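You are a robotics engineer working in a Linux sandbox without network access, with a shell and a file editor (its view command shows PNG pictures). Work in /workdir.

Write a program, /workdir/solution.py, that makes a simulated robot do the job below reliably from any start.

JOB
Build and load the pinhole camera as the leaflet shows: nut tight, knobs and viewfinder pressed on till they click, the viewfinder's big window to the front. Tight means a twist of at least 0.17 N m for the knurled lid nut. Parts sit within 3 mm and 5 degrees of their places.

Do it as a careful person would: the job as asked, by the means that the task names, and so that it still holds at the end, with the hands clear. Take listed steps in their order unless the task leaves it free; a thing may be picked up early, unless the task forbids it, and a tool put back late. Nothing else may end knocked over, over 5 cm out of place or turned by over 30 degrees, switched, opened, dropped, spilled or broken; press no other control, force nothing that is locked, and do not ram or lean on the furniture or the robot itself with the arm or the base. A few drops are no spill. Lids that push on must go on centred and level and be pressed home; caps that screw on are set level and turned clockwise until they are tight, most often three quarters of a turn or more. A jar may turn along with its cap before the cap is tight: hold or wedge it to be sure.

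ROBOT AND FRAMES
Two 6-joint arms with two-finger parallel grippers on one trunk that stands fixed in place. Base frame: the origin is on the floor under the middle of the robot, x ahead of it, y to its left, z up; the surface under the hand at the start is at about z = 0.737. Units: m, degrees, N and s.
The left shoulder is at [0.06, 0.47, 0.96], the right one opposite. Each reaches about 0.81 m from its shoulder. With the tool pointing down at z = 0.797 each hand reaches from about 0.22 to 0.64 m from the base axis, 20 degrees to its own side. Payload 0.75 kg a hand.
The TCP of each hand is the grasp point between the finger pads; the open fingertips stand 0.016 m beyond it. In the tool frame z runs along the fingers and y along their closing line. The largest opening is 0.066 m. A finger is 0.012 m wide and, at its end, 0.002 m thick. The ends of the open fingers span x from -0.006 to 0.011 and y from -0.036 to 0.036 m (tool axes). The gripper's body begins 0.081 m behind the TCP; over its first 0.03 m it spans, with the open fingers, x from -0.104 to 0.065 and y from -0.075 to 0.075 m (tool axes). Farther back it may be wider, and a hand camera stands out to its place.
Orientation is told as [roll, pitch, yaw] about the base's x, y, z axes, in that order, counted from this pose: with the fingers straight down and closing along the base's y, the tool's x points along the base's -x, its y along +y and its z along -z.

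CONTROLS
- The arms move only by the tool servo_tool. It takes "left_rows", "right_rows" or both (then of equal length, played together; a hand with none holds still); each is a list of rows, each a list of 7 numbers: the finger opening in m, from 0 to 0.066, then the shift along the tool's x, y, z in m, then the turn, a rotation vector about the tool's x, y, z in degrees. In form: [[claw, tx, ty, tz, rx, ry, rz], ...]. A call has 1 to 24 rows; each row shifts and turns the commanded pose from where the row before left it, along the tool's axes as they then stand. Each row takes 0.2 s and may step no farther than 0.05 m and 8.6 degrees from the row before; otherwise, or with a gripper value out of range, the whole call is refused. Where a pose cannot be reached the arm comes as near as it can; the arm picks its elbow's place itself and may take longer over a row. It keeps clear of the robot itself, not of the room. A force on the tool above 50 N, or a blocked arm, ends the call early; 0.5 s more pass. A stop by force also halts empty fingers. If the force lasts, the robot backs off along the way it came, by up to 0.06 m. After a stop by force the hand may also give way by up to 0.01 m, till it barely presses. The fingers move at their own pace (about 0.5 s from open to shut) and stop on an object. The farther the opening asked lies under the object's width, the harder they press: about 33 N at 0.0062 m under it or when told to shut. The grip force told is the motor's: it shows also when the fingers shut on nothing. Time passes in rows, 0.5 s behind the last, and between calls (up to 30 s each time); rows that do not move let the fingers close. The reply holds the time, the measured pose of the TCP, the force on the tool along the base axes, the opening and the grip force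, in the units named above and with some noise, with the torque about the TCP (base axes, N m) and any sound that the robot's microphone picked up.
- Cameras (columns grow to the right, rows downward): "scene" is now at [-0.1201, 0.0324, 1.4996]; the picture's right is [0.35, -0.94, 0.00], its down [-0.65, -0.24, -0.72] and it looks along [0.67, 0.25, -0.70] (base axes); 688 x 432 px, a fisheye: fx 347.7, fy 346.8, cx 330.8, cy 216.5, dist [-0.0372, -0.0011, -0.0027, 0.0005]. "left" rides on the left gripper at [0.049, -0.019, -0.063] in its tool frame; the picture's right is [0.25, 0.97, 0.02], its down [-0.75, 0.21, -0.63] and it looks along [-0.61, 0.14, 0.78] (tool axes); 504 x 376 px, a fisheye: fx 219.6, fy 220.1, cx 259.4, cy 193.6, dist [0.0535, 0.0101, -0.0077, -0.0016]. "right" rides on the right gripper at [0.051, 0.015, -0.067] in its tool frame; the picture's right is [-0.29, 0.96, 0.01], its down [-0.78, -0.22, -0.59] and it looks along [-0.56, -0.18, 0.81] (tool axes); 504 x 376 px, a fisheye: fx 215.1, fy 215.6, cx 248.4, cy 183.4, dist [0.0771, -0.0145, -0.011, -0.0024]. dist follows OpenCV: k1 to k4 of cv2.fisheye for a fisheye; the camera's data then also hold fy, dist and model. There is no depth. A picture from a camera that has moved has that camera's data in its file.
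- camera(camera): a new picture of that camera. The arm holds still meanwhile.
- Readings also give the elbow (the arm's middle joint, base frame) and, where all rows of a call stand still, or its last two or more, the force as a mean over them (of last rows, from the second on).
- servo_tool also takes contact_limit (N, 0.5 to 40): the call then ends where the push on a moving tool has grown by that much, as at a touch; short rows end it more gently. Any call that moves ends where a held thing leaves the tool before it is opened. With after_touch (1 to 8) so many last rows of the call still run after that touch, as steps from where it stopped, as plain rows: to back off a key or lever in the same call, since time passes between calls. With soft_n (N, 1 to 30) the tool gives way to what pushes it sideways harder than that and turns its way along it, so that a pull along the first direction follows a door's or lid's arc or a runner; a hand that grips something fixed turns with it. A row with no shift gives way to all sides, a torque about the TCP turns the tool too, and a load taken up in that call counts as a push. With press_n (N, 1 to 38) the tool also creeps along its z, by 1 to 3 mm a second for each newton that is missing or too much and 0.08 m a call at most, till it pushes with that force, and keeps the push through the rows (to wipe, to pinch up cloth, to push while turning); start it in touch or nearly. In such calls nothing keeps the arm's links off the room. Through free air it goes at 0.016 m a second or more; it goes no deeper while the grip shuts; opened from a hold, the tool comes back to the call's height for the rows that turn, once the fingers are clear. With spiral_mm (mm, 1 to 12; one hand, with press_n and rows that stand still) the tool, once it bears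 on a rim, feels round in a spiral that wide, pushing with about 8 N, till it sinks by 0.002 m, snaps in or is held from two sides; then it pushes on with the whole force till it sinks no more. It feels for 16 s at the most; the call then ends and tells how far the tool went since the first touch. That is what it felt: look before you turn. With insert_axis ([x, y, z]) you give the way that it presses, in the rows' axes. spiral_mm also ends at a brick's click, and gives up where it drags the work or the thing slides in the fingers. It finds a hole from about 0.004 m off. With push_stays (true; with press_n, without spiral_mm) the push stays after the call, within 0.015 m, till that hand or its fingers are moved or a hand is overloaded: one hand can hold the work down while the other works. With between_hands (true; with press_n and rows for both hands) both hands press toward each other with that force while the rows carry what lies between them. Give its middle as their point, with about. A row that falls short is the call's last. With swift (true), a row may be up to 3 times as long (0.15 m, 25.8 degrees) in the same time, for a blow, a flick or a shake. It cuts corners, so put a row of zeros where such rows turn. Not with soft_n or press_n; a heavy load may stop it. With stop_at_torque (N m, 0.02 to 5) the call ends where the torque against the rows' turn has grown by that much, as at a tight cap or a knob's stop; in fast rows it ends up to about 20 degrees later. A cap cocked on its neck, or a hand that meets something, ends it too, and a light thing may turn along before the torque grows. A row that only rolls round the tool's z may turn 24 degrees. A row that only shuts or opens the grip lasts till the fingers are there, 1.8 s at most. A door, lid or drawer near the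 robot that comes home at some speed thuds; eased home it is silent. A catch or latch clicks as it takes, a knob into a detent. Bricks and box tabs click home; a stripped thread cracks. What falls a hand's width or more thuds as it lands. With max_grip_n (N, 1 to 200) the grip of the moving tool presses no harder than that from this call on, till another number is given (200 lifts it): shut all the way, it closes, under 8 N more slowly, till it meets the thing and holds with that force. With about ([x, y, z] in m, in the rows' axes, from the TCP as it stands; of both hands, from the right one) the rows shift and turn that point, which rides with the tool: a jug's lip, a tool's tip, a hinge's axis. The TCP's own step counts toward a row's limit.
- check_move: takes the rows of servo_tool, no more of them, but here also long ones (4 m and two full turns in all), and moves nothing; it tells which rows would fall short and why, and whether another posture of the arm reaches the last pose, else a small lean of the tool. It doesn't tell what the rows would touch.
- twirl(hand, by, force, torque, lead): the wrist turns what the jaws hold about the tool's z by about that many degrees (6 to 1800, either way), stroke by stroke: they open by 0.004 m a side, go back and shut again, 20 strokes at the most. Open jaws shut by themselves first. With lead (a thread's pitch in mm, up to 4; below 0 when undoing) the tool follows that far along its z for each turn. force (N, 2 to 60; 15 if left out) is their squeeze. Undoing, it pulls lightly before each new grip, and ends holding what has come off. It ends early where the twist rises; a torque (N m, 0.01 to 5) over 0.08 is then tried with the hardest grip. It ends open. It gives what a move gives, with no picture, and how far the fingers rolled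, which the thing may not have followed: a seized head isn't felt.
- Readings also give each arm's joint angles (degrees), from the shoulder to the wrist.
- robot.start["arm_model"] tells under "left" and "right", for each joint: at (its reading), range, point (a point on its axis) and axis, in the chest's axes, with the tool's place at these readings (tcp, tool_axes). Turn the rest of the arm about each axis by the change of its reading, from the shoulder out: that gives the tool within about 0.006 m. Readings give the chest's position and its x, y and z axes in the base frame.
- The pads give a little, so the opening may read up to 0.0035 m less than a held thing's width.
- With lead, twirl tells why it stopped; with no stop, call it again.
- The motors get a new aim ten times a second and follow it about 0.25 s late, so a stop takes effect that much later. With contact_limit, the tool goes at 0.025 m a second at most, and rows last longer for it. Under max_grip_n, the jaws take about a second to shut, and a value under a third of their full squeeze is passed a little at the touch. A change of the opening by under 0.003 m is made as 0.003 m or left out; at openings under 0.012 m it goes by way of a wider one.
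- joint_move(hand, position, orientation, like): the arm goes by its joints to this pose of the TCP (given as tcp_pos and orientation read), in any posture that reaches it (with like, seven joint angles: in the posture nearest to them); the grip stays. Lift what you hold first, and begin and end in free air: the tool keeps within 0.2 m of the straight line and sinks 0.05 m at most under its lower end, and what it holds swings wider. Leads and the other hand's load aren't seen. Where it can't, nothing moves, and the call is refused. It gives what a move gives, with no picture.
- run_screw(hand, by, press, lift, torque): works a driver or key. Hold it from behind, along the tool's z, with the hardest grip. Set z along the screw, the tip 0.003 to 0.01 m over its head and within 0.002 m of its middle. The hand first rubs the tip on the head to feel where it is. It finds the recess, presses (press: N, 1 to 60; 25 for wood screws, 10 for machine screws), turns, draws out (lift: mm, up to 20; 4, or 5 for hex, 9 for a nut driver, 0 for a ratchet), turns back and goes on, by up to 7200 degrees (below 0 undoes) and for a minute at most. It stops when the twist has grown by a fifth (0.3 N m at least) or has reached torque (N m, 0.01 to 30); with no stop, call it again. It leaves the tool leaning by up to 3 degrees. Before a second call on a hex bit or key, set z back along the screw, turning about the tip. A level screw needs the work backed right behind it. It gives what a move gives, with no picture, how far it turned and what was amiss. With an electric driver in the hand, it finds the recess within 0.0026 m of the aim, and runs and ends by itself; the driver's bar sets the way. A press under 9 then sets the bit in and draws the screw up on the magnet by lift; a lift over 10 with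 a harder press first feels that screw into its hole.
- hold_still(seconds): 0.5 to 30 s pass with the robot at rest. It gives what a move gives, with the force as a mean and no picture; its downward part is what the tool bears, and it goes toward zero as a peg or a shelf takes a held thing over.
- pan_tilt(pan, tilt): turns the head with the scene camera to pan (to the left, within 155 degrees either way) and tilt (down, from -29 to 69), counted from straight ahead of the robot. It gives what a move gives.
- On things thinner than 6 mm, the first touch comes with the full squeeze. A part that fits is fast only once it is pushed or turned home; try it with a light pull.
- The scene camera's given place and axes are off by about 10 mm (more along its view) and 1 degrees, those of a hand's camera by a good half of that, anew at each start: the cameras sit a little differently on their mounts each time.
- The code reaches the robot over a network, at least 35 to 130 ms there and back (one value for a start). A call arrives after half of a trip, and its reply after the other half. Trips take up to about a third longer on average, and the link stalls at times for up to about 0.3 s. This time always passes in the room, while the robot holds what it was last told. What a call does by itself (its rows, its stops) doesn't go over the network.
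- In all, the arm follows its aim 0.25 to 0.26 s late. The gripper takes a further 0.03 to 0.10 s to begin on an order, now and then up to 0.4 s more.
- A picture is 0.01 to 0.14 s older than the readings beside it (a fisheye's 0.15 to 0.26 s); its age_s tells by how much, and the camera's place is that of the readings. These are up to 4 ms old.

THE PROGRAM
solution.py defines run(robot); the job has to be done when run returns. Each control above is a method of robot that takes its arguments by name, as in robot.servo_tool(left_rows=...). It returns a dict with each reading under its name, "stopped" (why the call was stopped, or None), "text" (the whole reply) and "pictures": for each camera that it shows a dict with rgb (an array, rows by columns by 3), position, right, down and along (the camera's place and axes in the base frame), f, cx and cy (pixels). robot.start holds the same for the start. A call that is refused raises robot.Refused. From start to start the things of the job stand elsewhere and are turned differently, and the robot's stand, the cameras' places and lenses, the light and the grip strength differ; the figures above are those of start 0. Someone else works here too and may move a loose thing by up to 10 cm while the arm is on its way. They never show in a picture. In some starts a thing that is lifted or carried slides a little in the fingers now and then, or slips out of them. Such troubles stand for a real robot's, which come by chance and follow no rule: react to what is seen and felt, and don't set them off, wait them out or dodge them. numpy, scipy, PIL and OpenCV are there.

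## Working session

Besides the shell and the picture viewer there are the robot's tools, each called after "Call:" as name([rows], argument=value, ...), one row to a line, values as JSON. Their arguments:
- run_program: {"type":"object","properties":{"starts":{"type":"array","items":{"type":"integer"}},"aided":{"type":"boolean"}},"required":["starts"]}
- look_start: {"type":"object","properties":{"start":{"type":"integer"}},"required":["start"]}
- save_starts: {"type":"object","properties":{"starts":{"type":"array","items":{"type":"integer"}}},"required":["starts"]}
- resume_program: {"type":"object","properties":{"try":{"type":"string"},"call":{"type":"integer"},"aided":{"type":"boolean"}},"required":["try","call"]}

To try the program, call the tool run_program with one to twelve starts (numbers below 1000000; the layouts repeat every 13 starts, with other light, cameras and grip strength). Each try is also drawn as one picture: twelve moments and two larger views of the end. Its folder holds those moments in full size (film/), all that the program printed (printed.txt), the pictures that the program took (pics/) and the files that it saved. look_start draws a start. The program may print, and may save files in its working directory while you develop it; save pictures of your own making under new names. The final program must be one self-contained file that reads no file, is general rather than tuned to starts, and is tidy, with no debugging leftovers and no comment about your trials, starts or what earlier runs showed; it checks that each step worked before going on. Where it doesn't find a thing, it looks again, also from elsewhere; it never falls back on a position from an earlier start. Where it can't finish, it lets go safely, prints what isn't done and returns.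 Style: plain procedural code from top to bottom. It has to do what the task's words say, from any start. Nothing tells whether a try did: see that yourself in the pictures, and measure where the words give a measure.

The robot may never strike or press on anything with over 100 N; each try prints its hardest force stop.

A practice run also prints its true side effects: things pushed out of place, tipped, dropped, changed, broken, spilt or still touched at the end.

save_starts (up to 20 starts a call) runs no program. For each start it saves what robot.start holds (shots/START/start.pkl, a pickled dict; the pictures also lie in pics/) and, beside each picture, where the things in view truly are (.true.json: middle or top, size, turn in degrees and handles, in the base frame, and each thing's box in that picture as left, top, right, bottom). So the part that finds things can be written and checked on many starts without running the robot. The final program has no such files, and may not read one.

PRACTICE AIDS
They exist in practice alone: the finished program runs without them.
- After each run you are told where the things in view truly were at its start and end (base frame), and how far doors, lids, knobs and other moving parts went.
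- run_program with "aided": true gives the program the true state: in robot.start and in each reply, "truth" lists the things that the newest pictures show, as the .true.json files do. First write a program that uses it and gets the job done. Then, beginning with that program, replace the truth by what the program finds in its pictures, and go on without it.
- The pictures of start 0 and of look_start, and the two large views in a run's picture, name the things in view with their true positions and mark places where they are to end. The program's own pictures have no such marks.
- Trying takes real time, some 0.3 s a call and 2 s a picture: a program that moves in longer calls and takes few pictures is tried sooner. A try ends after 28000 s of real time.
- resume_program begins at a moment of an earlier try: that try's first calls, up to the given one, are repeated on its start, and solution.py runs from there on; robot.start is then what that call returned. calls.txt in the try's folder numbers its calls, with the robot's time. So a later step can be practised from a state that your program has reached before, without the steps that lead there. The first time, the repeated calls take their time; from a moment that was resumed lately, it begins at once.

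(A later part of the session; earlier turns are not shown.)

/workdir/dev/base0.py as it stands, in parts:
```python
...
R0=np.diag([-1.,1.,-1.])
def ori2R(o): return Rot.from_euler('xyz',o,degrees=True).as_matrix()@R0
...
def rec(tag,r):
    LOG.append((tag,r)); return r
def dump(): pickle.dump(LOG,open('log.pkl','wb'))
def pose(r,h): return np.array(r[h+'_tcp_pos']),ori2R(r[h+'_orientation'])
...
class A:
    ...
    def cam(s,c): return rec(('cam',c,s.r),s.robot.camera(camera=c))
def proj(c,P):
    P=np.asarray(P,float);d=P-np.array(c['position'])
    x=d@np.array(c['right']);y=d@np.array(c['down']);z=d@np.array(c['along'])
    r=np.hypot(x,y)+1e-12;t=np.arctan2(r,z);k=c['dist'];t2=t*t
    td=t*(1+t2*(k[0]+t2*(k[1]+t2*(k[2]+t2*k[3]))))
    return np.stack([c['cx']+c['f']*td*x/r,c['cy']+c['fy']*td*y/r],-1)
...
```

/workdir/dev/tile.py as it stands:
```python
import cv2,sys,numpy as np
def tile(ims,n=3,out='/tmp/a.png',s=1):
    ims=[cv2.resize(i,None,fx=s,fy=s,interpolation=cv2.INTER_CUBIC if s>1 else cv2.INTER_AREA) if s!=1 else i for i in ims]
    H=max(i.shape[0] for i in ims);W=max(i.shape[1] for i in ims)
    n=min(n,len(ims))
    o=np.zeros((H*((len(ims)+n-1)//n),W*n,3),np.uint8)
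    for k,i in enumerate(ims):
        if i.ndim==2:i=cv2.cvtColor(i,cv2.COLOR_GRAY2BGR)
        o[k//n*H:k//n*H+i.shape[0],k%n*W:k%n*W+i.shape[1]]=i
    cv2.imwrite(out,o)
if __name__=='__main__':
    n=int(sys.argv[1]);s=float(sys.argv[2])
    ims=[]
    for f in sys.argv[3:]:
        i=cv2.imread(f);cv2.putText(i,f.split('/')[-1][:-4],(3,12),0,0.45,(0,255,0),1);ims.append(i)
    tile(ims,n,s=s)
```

View /tmp/a.png

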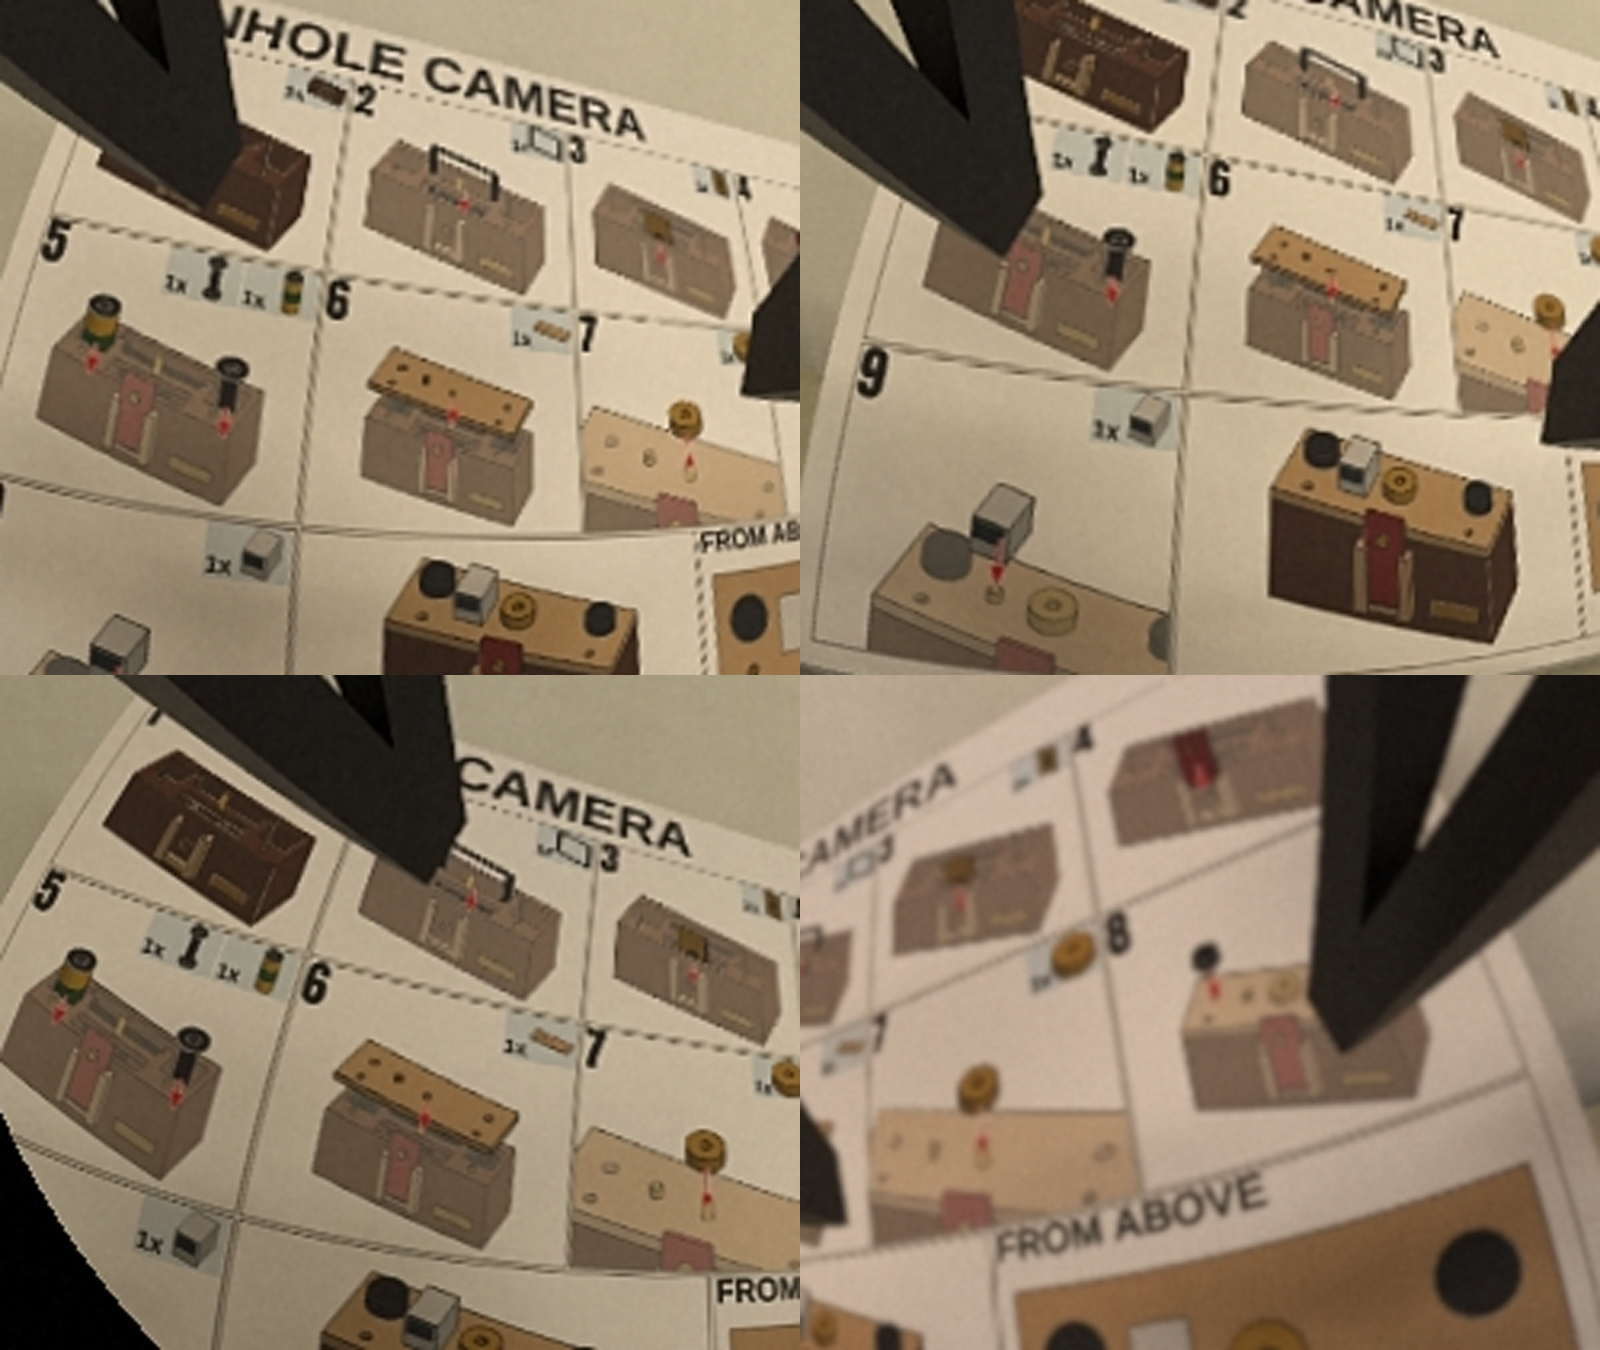

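```bash
cd /workdir; cat >> dev/base0.py <<'E'
def Rx(a): c,s=np.cos(a),np.sin(a);return np.array([[1,0,0],[0,c,-s],[0,s,c]])
def Ry(a): c,s=np.cos(a),np.sin(a);return np.array([[c,0,s],[0,1,0],[-s,0,c]])
def Rz(a): c,s=np.cos(a),np.sin(a);return np.array([[c,-s,0],[s,c,0],[0,0,1]])
SG={'left':-1,'right':1}
RT=np.array([[0,0,1.],[0,1,0],[-1,0,0]])
UA=np.hypot(.3,.06);UO=np.arctan2(.06,.3)
def SH(h): return np.array([0.06,-0.47*SG[h],0.96])
def fk(h,q,full=False):
    s=SG[h];A=Rz(s*q[0]);e=SH(h)+A@Ry(q[1])@[.06,0,.3]
    B=A@Ry(q[1]+q[2]-np.pi/2);w=e+B[:,0]*.3
    C=B@Rx(s*q[3]);D=C@Ry(q[4]);E=D@Rx(s*q[5]);p=w+E[:,0]*.2
    if full:
        ax=[s*A[:,2],A[:,1],A[:,1],s*B[:,0],C[:,1],s*D[:,0]];pt=[SH(h),SH(h),e,w,w,w]
        J=np.array([np.r_[np.cross(a,p-o),a] for a,o in zip(ax,pt)]).T
        return p,E@RT,J
    return p,E@RT
def ik(h,p,R):
    s=SG[h];w=np.array(p)-.2*R[:,2]-SH(h);az=np.arctan2(w[1],w[0]);d=np.linalg.norm(w)
    if d>UA+.3-1e-4:return None
    a=np.arccos((UA*UA+d*d-.09)/(2*UA*d));b=np.arccos((.09+d*d-UA*UA)/(.6*d))
    el=np.arctan2(np.hypot(w[0],w[1]),w[2]);q2=el-a-UO;q3=el+b-q2
    M=(Rz(az)@Ry(q2+q3-np.pi/2)).T@R@RT.T
    q5=np.arccos(np.clip(M[0,0],-1,1));q4=np.arctan2(M[1,0],-M[2,0]);q6=np.arctan2(M[0,1],M[0,2])
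    return np.array([s*az,q2,q3,s*q4,q5,s*q6])
def qread(r,h): return np.radians(np.array(r[h+'_joint angles'])[[0,1,3,4,5,6]])
def _jgo(s,h,p1,R1,claw=None,quiet=False):
    p,R=s.cmd[h];q0=ik(h,p,R);q1=ik(h,p1,R1)
    if q1 is None: print('unreach',p1);return None
    if claw is not None:s.claw[h]=claw
    n=1
    while True:
        P=[fk(h,q0+(q1-q0)*t) for t in np.linspace(0,1,n+1)]
        rows=[[s.claw[h]]+list(map(float,a[1].T@(b[0]-a[0])))+list(map(float,np.degrees(Rot.from_matrix(a[1].T@b[1]).as_rotvec()))) for a,b in zip(P,P[1:])]
        X=np.array(rows)
        if np.linalg.norm(X[:,1:4],axis=1).max()<.04 and np.linalg.norm(X[:,4:],axis=1).max()<8.4:break
        n+=1
    for i in range(0,len(rows),24):
        r=s.r=rec(('go',h)+P[min(i+24,n)],s.robot.servo_tool(**{h+'_rows':rows[i:i+24]}))
    s.cmd[h]=P[-1]
    if not quiet:print(h,np.degrees(q1).round(0),'dq',np.degrees(qread(r,h)-q1).round(2),r['stopped'],[v for k,v in r.items() if 'reach' in k or 'sound' in k])
    return r
A.jgo=_jgo
E
cat > /tmp/t.py <<'E'
exec(open('dev/base0.py').read())
np.set_printoptions(suppress=True,linewidth=200)
L=pickle.load(open('runs/005_start1/log.pkl','rb'))
for t,r in L:
    if t[0]!='go':continue
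    h=t[1];q=qread(r,h);p,R,J=fk(h,q,True);pm,Rm=pose(r,h)
    qc=ik(h,t[2],t[3]);qm=ik(h,pm,Rm)
    tau=J.T@np.r_[r[h+'_force'],r[h+'_ft_torque']]
    print(((p-pm)*1e3).round(1),np.degrees(Rot.from_matrix(R@Rm.T).as_rotvec()).round(2),np.degrees(qm-q).round(2),'e',np.degrees(qc-q).round(2),'tau',tau.round(2),r['chest position'])
E
python3 /tmp/t.py
cat dev/base0.py > solution.py; cat >> solution.py <<'E'
def run(robot):
    a=A(robot)
    T={t['name']:t for t in robot.start['truth']}
    b=np.array(T['pinhole camera body']['centre'])
    a.jgo('right',np.array([.3,-.35,1.0]),ori2R([0,0,0]))
    h='left'
    c=robot.start['pictures'][h];p,R=pose(robot.start,h)
    cp=R.T@(c['position']-p);al=R.T@c['along']
    def view(tg,yaw,tilt,dist,zmin):
        R=Rz(np.radians(yaw))@Ry(-np.radians(tilt))@R0
        v=al+np.array([0.35,0,0.2]);v/=np.linalg.norm(v)
        p=tg-R@v*dist-R@cp
        p[2]=max(p[2],zmin)
        if a.jgo(h,p,R):a.cam(h)
    for yaw in (-200,-155,-110,-65,-20,25,70,115):
        view(b+[0,0,.02],yaw,-15,.16,.875)
        view(b+[0,0,.01],yaw,20,.18,.87)
    a.jgo(h,np.array([.4,.25,.95]),ori2R([0,0,90]))
    b=np.array(T['slide holder']['centre'])
    for yaw in (110,70,35,0,-45,-90):
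        view(b+[0,0,.03],yaw,15,.17,.85)
    dump()
E
```

```text
[ 0.3  0.7 -0.5] [-0.01  0.11  0.04] [-0.04 -0.17  0.2  -0.06 -0.13  0.03] e [-0.04  1.04  0.14 -0.5  -0.78  0.3 ] tau [ 1.02 -2.58 -2.52  0.03 -0.77 -0.1 ] [0.0001, -0.0, 0.9601]
[ 0.4  0.1 -0.2] [-0.02 -0.01  0.04] [ 0.01 -0.1   0.15 -0.09 -0.04  0.13] e [ 0.11  0.27 -0.16 -1.6  -0.81  1.2 ] tau [-0.36 -0.25  4.    0.07  2.7   0.1 ] [0.0001, -0.0, 0.9601]
[ 0.4  0.4 -0.1] [-0.03 -0.02  0.11] [ 0.01 -0.12  0.22 -0.37 -0.1   0.47] e [ 0.11 -0.39  2.02 -2.1  -1.33  1.7 ] tau [ 0.28 -3.46 -2.97 -0.05 -1.   -0.08] [0.0001, -0.0, 0.9601]
[ 0.3  0.2 -0.4] [-0.1   0.06  0.02] [-0.01 -0.17  0.32  0.06 -0.26  0.  ] e [ 0.06  0.16  0.23 -0.2  -0.69 -0.3 ] tau [-1.56  0.    4.03  0.01  2.17  0.11] [0.0001, -0.0, 0.9601]
[0.4 0.2 0.1] [-0.06 -0.04  0.  ] [-0.01 -0.1   0.22  0.23 -0.1  -0.16] e [ 0.06 -1.5  -1.08 -2.4   0.48  2.2 ] tau [-1.46  2.07 -3.22  0.02 -1.73  0.08] [0.0001, -0.0, 0.9601]
[ 0.8  0.2 -0.1] [-0.02 -0.02  0.09] [ 0.03 -0.15  0.17 -0.02 -0.01  0.14] e [ 0.45 -0.94 -0.39 -0.9   1.03  0.7 ] tau [ 0.4  -0.51 -5.31  0.26 -3.59  0.05] [0.0001, -0.0, 0.9601]
[ 0.7 -0.  -0.3] [ 0.02 -0.01 -0.01] [ 0.04 -0.13  0.14 -0.03 -0.    0.09] e [ 0.16  1.24 -0.26 -0.7  -0.78  0.8 ] tau [ 0.3  -2.98 -3.34 -0.01 -1.13 -0.06] [0.0001, -0.0, 0.9601]
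[ 0.7  0.1 -0.4] [-0.01  0.   -0.04] [ 0.06 -0.2   0.3  -0.26 -0.11  0.29] e [ 0.36 -0.23  0.74 -1.   -0.71  0.9 ] tau [-0.43  1.47  5.2   0.03  3.19  0.07] [0.0001, -0.0, 0.9601]
[ 0.4  0.  -0.5] [0.09 0.06 0.06] [-0.   -0.19  0.34  0.24 -0.25 -0.23] e [-0.07  0.11  1.21 -0.7  -0.93  0.6 ] tau [ 0.54 -3.99 -3.42 -0.02 -1.41 -0.08] [0.0001, -0.0, 0.9601]
[ 0.6 -0.1 -0.1] [ 0.03 -0.02 -0.04] [ 0.04 -0.2   0.37 -0.34 -0.17  0.4 ] e [ 0.14  0.82 -1.07 -0.3  -0.66  0.2 ] tau [-0.24 -0.41  3.29  0.02  2.22  0.03] [0.0001, -0.0, 0.9601]
```

Call:
run_program(starts=[1], aided=true)

```text
start 1: the program ran to its end; ended at 45 s after 41 calls; force stops 0; side effects: none; picture: runs/006_start1/film.png
truly, at the start (base frame, m): pinhole camera body middle [0.374, 0.069, 0.785], turned -111.0 degrees; film roll middle [0.61, 0.034, 0.771], turned -104.0 degrees; empty spool middle [0.424, -0.004, 0.771], turned 93.0 degrees; frame mask middle [0.632, 0.28, 0.776], turned 83.0 degrees; pinhole plate middle [0.586, 0.286, 0.776], turned -97.0 degrees; shutter slide middle [0.542, 0.292, 0.778], turned -98.0 degrees; camera lid middle [0.652, -0.403, 0.747], turned -11.0 degrees; winding knob middle [0.577, -0.236, 0.758], turned 46.0 degrees; winding knob middle [0.569, -0.28, 0.758], turned 76.0 degrees; viewfinder middle [0.578, 0.203, 0.75], turned -105.0 degrees; slide holder middle [0.588, 0.286, 0.748], turned -97.0 degrees; knob holder middle [0.573, -0.258, 0.749], turned -100.0 degrees
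truly, at the end (base frame, m): pinhole camera body middle [0.374, 0.069, 0.785], turned -111.0 degrees; film roll middle [0.61, 0.034, 0.771], turned -104.0 degrees; empty spool middle [0.424, -0.004, 0.771], turned 93.0 degrees; frame mask middle [0.632, 0.28, 0.776], turned 83.0 degrees; pinhole plate middle [0.586, 0.286, 0.776], turned -97.0 degrees; shutter slide middle [0.542, 0.292, 0.778], turned -98.0 degrees; camera lid middle [0.652, -0.403, 0.747], turned -11.0 degrees; knurled lid nut middle [0.498, -0.026, 0.746], turned 40.0 degrees; winding knob middle [0.577, -0.236, 0.758], turned 46.0 degrees; winding knob middle [0.569, -0.28, 0.758], turned 76.0 degrees; viewfinder middle [0.578, 0.203, 0.75], turned -105.0 degrees; slide holder middle [0.588, 0.286, 0.748], turned -97.0 degrees; knob holder middle [0.573, -0.258, 0.749], turned -100.0 degrees; camera leaflet middle [0.853, -0.054, 0.865], turned -98.0 degrees
right [ 27. -16. 118.   0.  77.  27.] dq [-0.47  0.81 -0.62  0.4   0.6  -0.57] None []
left [  57.   22.   95.  -11.   52. -137.] dq [-0.25 -0.6   0.05 -0.63  0.03  0.48] None []
unreach [0.406246   0.0658604  0.89981747]
left [ 62.  32.  78. -16.  70. -88.] dq [-0.15 -0.53  0.68 -0.45 -0.35 -0.2 ] None []
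left [  41.   40.   62.   18.   87. -116.] dq [ 0.46 -0.6   0.63 -0.78 -0.45  0.34] None []
left [ 60.  46.  52. -11.  92. -50.] dq [-0.08 -0.22  0.27 -0.22 -0.25 -0.15] None []
left [ 42.  25.  88.  21.  61. -78.] dq [ 0.2   1.37 -0.38 -0.64  0.44  0.45] None []
left [ 54.  63.  20.  -3. 112. -11.] dq [-0.26 -0.71  1.08  0.06 -0.59 -0.3 ] None []
left [ 50.  17. 101.   8.  43. -20.] dq [ 0.41  1.84 -1.11 -1.14  0.89  0.78] None []
left [ 48.  58.  29.   7. 106.  29.] dq [ 0.1  -0.23  0.03 -0.37 -0.19 -0.32] None []
left [ 60.  21.  95. -17.  50.  49.] dq [-0.15  1.68 -0.58 -0.4   0.59  0.01] None []
left [43. 42. 59. 14. 84. 66.] dq [ 0.09 -0.46  0.61 -0.47 -0.29 -0.35] None []
left [ 63.  34.  73. -21.  74.  94.] dq [-0.26  2.11 -0.75  0.29  0.39 -0.33] None []
left [ 43.  29.  83.  16.  63. 106.] dq [ 0.43  1.87 -0.61 -0.93  0.08  0.  ] None []
left [ 60.  53.  39. -16. 101. 129.] dq [-0.38  0.04 -0.47  0.21  0.39 -0.7 ] None []
left [ 49.  21.  97.   6.  48. 160.] dq [ 0.32  1.55 -0.47 -0.71  0.1   0.02] None []
unreach [0.39458133 0.0439786  0.89981747]
left [ 33.  12.  96.  -0.  72. 123.] dq [ 0.39  0.95  0.15  0.3  -0.8   0.39] None []
unreach [0.60050482 0.2720126  0.87639653]
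left [ 26.  51.  45. -15.  86.  98.] dq [-0.   -0.29  0.33  0.55 -0.25  0.02] None []
left [ 26.  40.  66. -14.  67.  65.] dq [ 0.24  2.43 -1.27  0.06  0.76  0.26] None []
left [23. 34. 77. -7. 55. 26.] dq [ 0.2   2.06 -0.66  0.23  0.3   0.16] None []
left [ 16.  33.  78.   9.  56. -33.] dq [ 0.15  2.05 -0.73  0.11 -0.07  0.07] None []
left [ 12.  41.  63.  15.  73. -82.] dq [ 0.07 -0.27  0.41  0.14 -0.44  0.33] None []
```

```bash
cd /workdir; cat > dev/show.py <<'E'
exec(open('/workdir/dev/base0.py').read())
import sys;sys.path.insert(0,'/workdir/dev')
from tile import tile
L=pickle.load(open(sys.argv[1]+'/log.pkl','rb'))
C=[r['pictures'][t[1]] for t,r in L if t[0]=='cam']
n=int(sys.argv[2]);s=float(sys.argv[3]);idx=list(map(int,sys.argv[4:])) or range(len(C))
ims=[]
for i in idx:
    im=C[i]['rgb'][...,::-1]
    if im.shape[1]<600:im=im[::-1,::-1]
    im=(255*(im/255.)**0.65).astype(np.uint8).copy()
    cv2.putText(im,str(i),(3,14),0,0.5,(0,255,0),1);ims.append(im)
tile(ims,n,s=s)
E
python3 dev/show.py runs/006_start1 4 0.95 0 1 2 3 4 5 6 7 8 9 10 11 12 13 14 16
```

```text
(no output)
```

View /tmp/a.png

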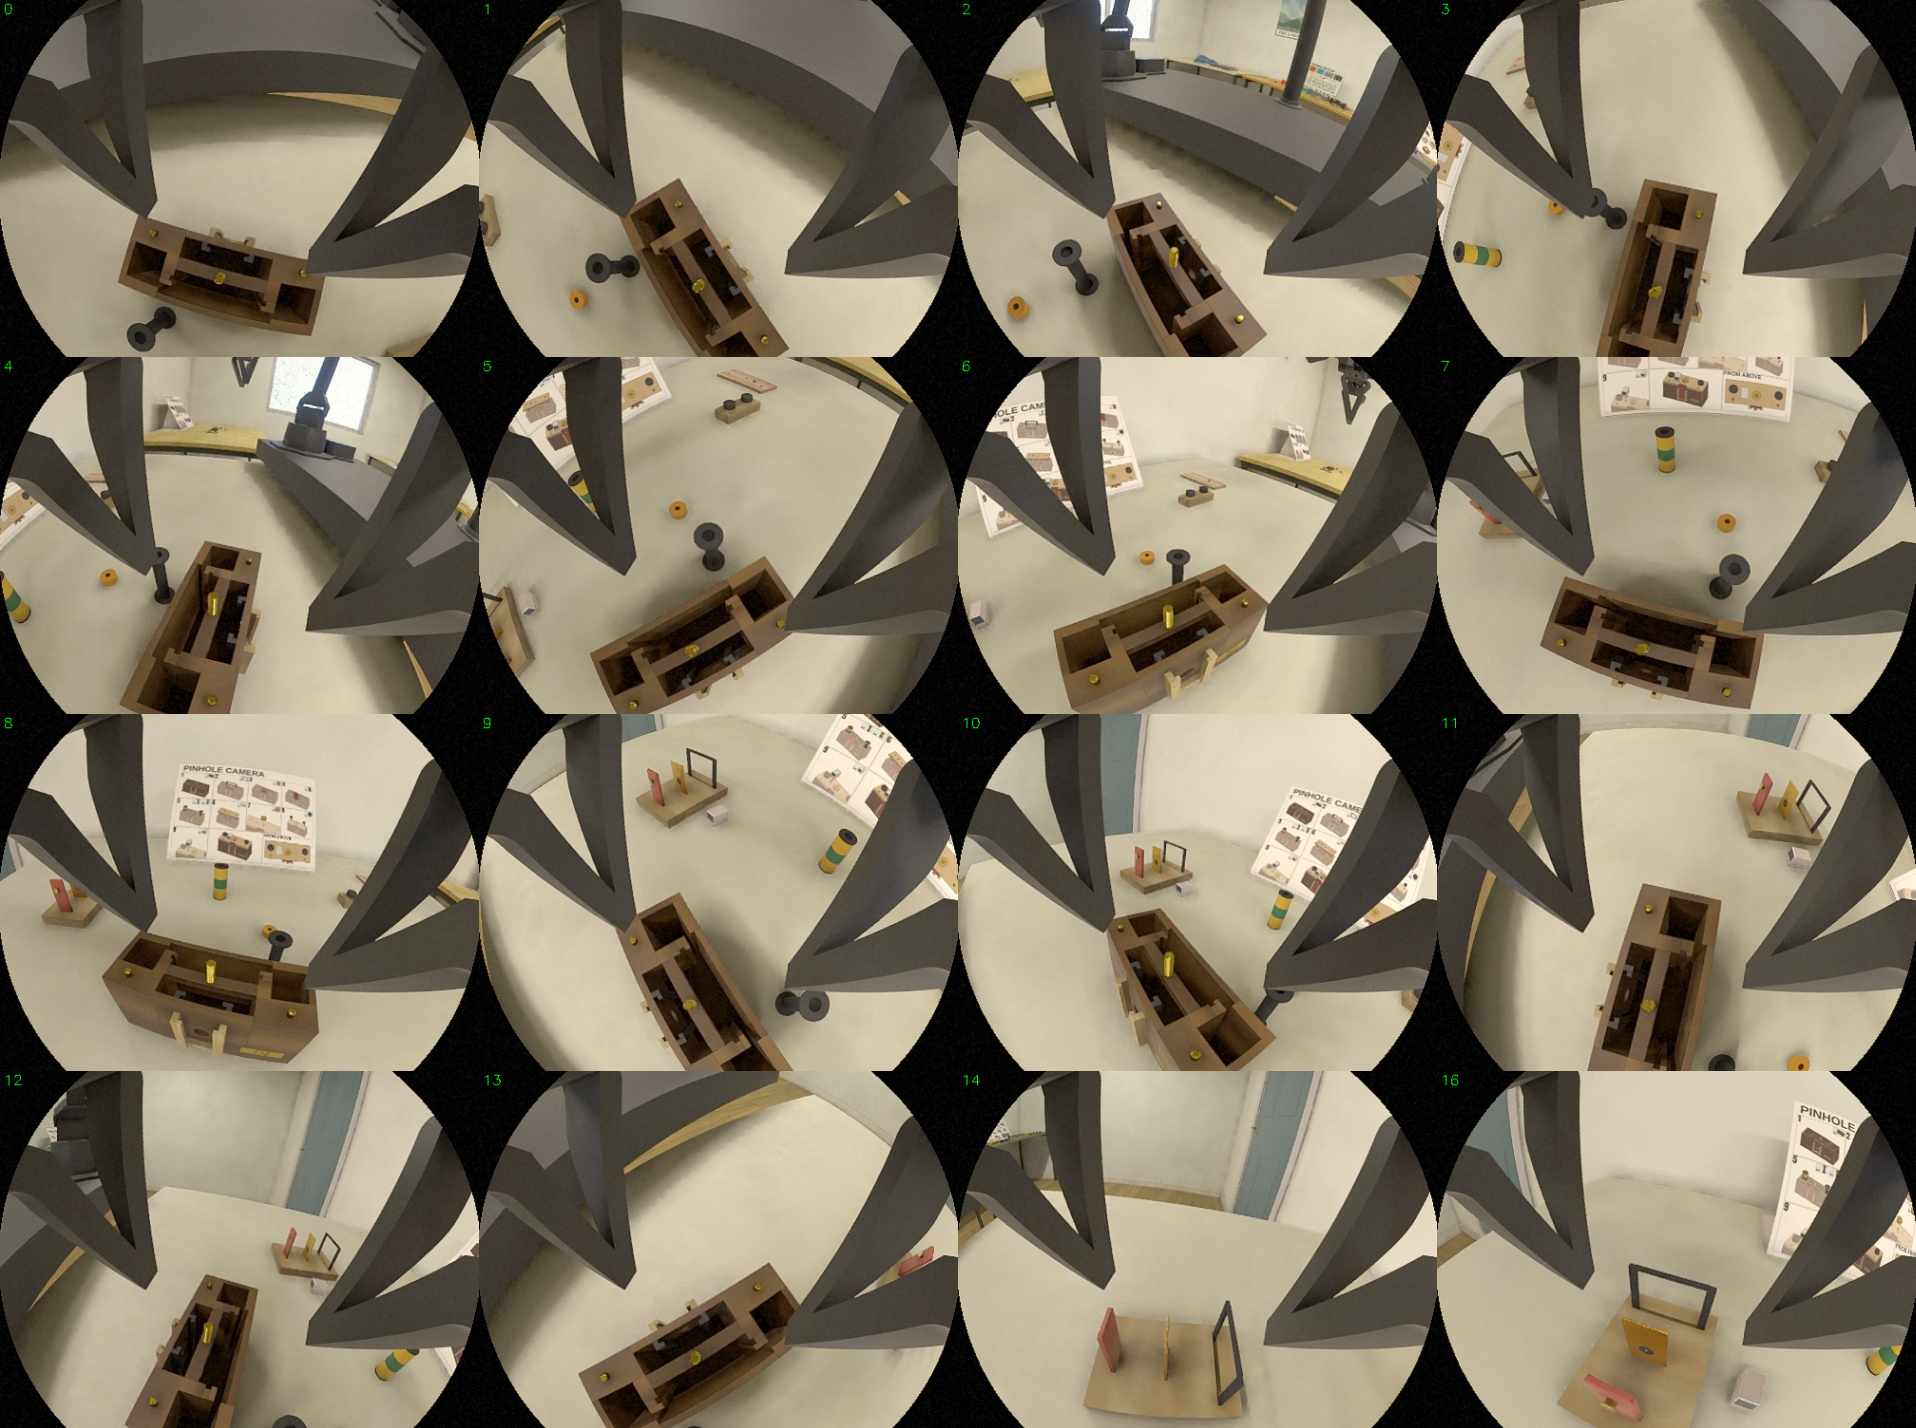

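```bash
cd /workdir; cat > dev/crop.py <<'E'
exec(open('/workdir/dev/base0.py').read())
import sys;sys.path.insert(0,'/workdir/dev')
from tile import tile
L=pickle.load(open(sys.argv[1]+'/log.pkl','rb'))
C=[r['pictures'][t[1]] for t,r in L if t[0]=='cam']
n=int(sys.argv[2]);s=float(sys.argv[3])
ims=[]
for a in sys.argv[4:]:
    i,x0,y0,w,h=map(int,a.split(','))
    im=C[i]['rgb'][...,::-1]
    if im.shape[1]<600:im=im[::-1,::-1]
    im=(255*(im[y0:y0+h,x0:x0+w]/255.)**0.55).astype(np.uint8).copy()
    im=cv2.resize(im,None,fx=s,fy=s,interpolation=cv2.INTER_CUBIC)
    cv2.putText(im,a,(3,14),0,0.5,(0,255,0),1);ims.append(im)
tile(ims,n)
E
python3 dev/crop.py runs/006_start1 2 4 0,115,215,235,150 7,100,220,240,150 8,100,220,240,155 6,95,210,240,160
```

```text
(no output)
```

View /tmp/a.png

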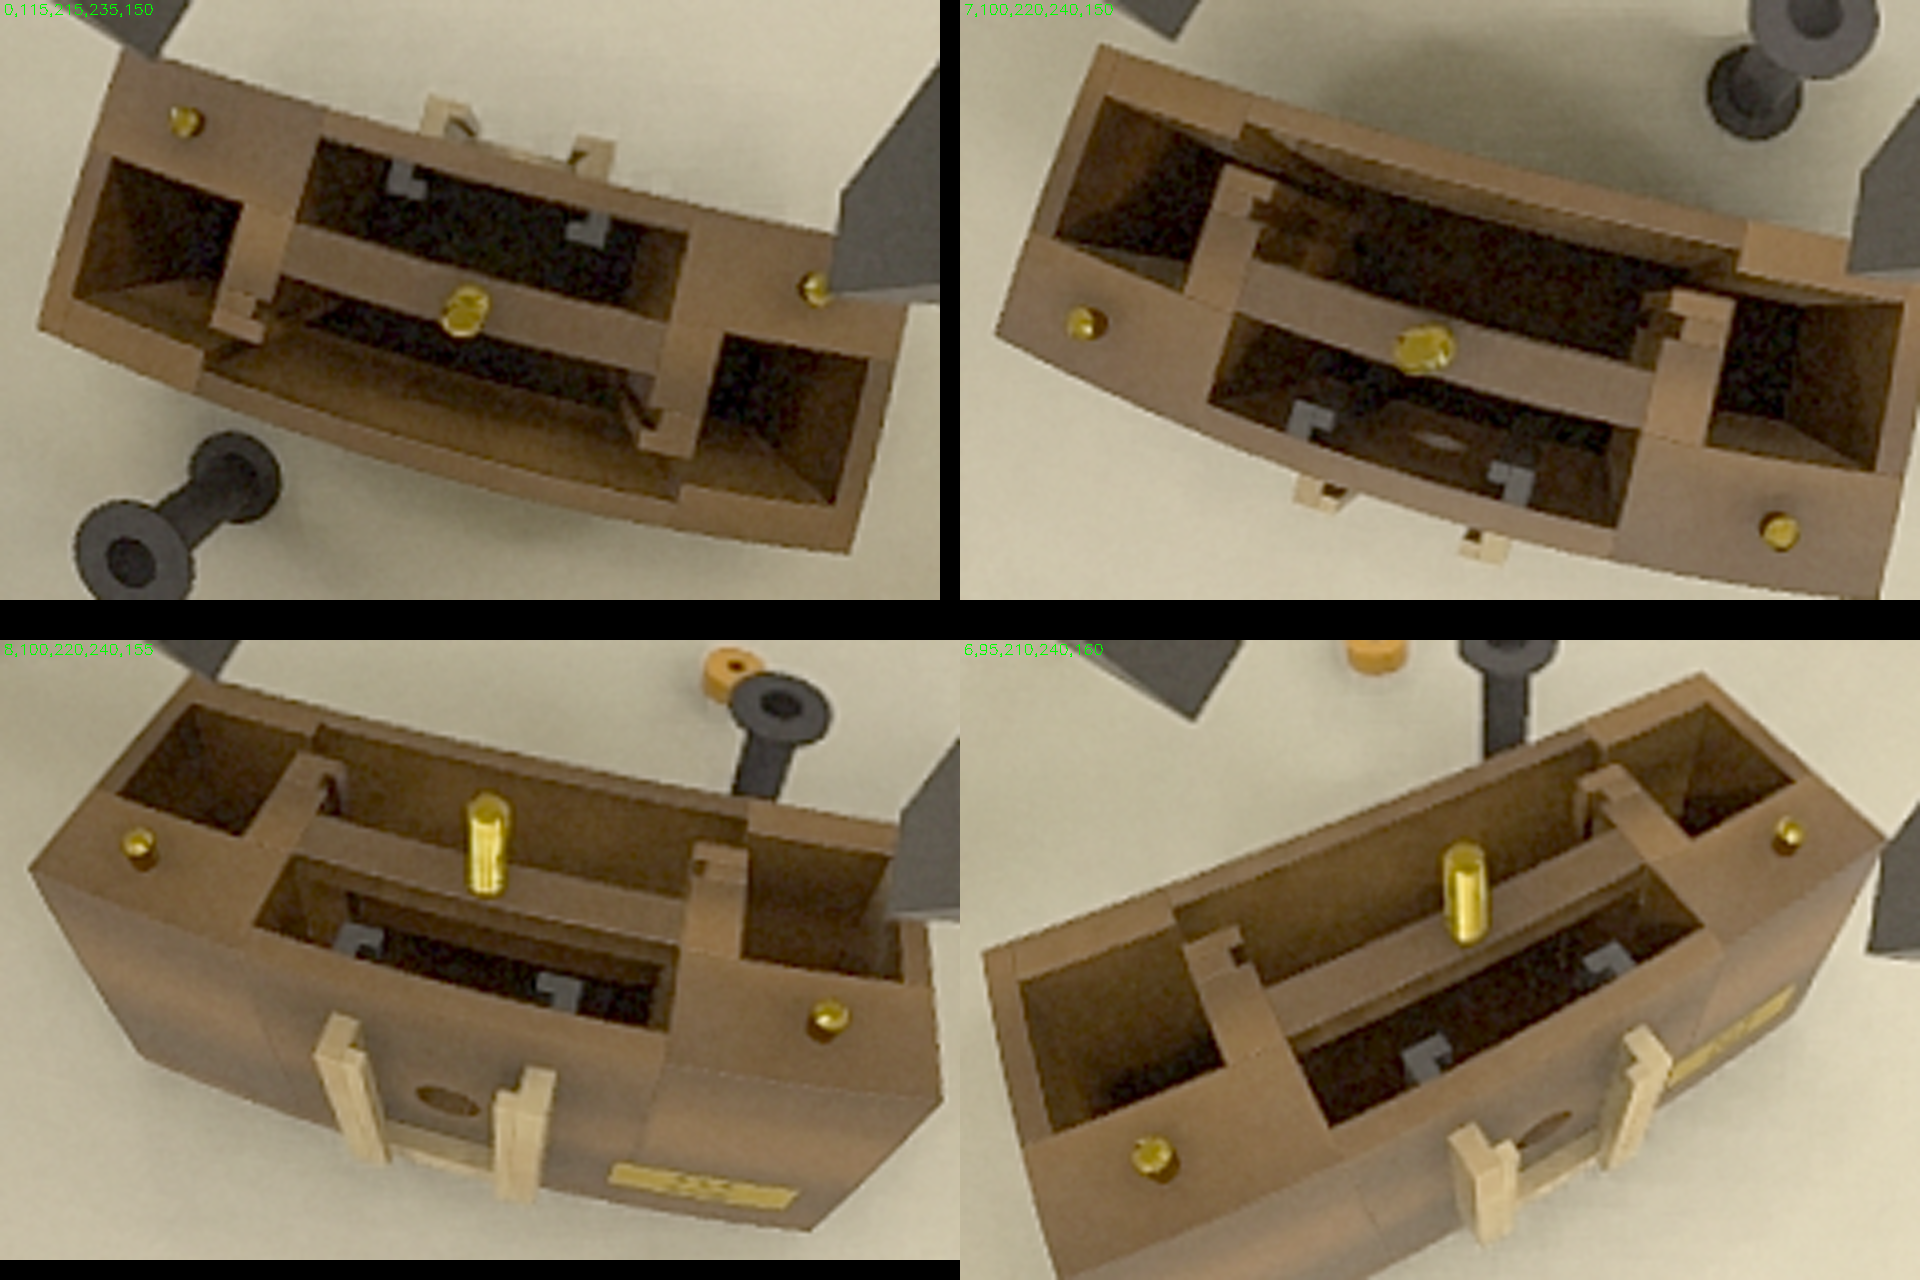

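```bash
cd /workdir; cat > /tmp/t.py <<'E'
exec(open('dev/base0.py').read())
import sys;sys.path.insert(0,'/workdir/dev')
from tile import tile
from scipy.optimize import least_squares
np.set_printoptions(suppress=True,linewidth=200)
L=pickle.load(open('runs/006_start1/log.pkl','rb'))
C=[r['pictures'][t[1]] for t,r in L if t[0]=='cam']
def px(x0,y0,ox,oy,pts): 
    p=(np.array(pts,float)-[ox,oy]+.5)/4-.5+[x0,y0]; return np.array([503,375])-p
obs={0:(px(115,215,0,0,[(38,329),(851,553),(113,156),(867,360),(318,139),(688,234)]),lambda H,a,b,c,d:[(75,28,H),(-75,28,H),(a,b,H),(-a,b,H),(c,d,H),(-c,d,H)]),
7:(px(100,220,960,0,[(1101,43),(995,333),(1880,601),(1057,236),(1875,470),(1209,402),(1618,528)]),lambda H,a,b,c,d:[(-75,28,H),(-75,-28,H),(75,-28,H),(-a,b,H),(a,b,H),(-c,d,H),(c,d,H)]),
8:(px(100,220,0,640,[(29,867),(943,1100),(143,1057),(811,1231),(117,796),(903,979),(254,926),(669,1033)]),lambda H,a,b,c,d:[(-75,-28,H),(75,-28,H),(-75,-28,0),(75,-28,0),(-a,b,H),(a,b,H),(-c,d,H),(c,d,H)])}
Rb=Rz(np.radians(-111));pb=np.array([.374,.069,.7395])+Rb@[0,.004,0]
def W(x,P): return (np.array(P)*1.004e-3)@(Rot.from_rotvec(x[3:]).as_matrix()@Rb).T+pb+x[:3]
def f(x): return np.concatenate([(proj(C[i],W(x[5+6*k:11+6*k],m(*x[:5])))-u).ravel() for k,(i,(u,m)) in enumerate(obs.items())])
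s=least_squares(f,np.r_[70,70,-5,34,-24,np.zeros(18)]);x=s.x
print(x[:5],s.fun.std());print(x[5:].reshape(3,6)*[1e3,1e3,1e3,57.3,57.3,57.3])
def rect(k,i,fn,xr,yr,sc=10):
    u,v=np.meshgrid(np.arange(xr[0],xr[1],1/sc),np.arange(yr[1],yr[0],-1/sc))
    uv=proj(C[i],W(x[5+6*k:11+6*k],fn(u,v))).astype(np.float32)
    im=cv2.remap(C[i]['rgb'][...,::-1].copy(),uv[...,0],uv[...,1],cv2.INTER_CUBIC)
    im=(255*(im/255.)**.55).astype(np.uint8)
    for a in range(xr[0],xr[1],5):
        for b in range(yr[0],yr[1],5): cv2.circle(im,((a-xr[0])*sc,(yr[1]-b)*sc),2 if a%10==0 and b%10==0 else 1,(0,255,0) if a and b else (0,0,255),-1)
    return im
H=x[0]
tile([rect(0,0,lambda u,v:np.stack([u,v,u*0+H],-1),(-80,80),(-30,30)),rect(1,7,lambda u,v:np.stack([u,v,u*0+H],-1),(-80,80),(-30,30)),rect(2,8,lambda u,v:np.stack([u,u*0-28,v],-1),(-80,80),(0,75),8)],1)
E
python3 /tmp/t.py
```

```text
[ 71.31475919  69.48156627  -7.41897473  32.87528108 -22.81268005] 0.2622358503580447
[[  5.9554075    7.30201539  10.39857596  -0.46943311   3.7774334    5.33956772]
 [-21.94787457   1.13264968  18.14996245  -0.7839078    3.60854522   5.23456921]
 [-23.21315029   6.99836986   1.22475862  -2.62165096   3.21189284   5.79941962]]
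```

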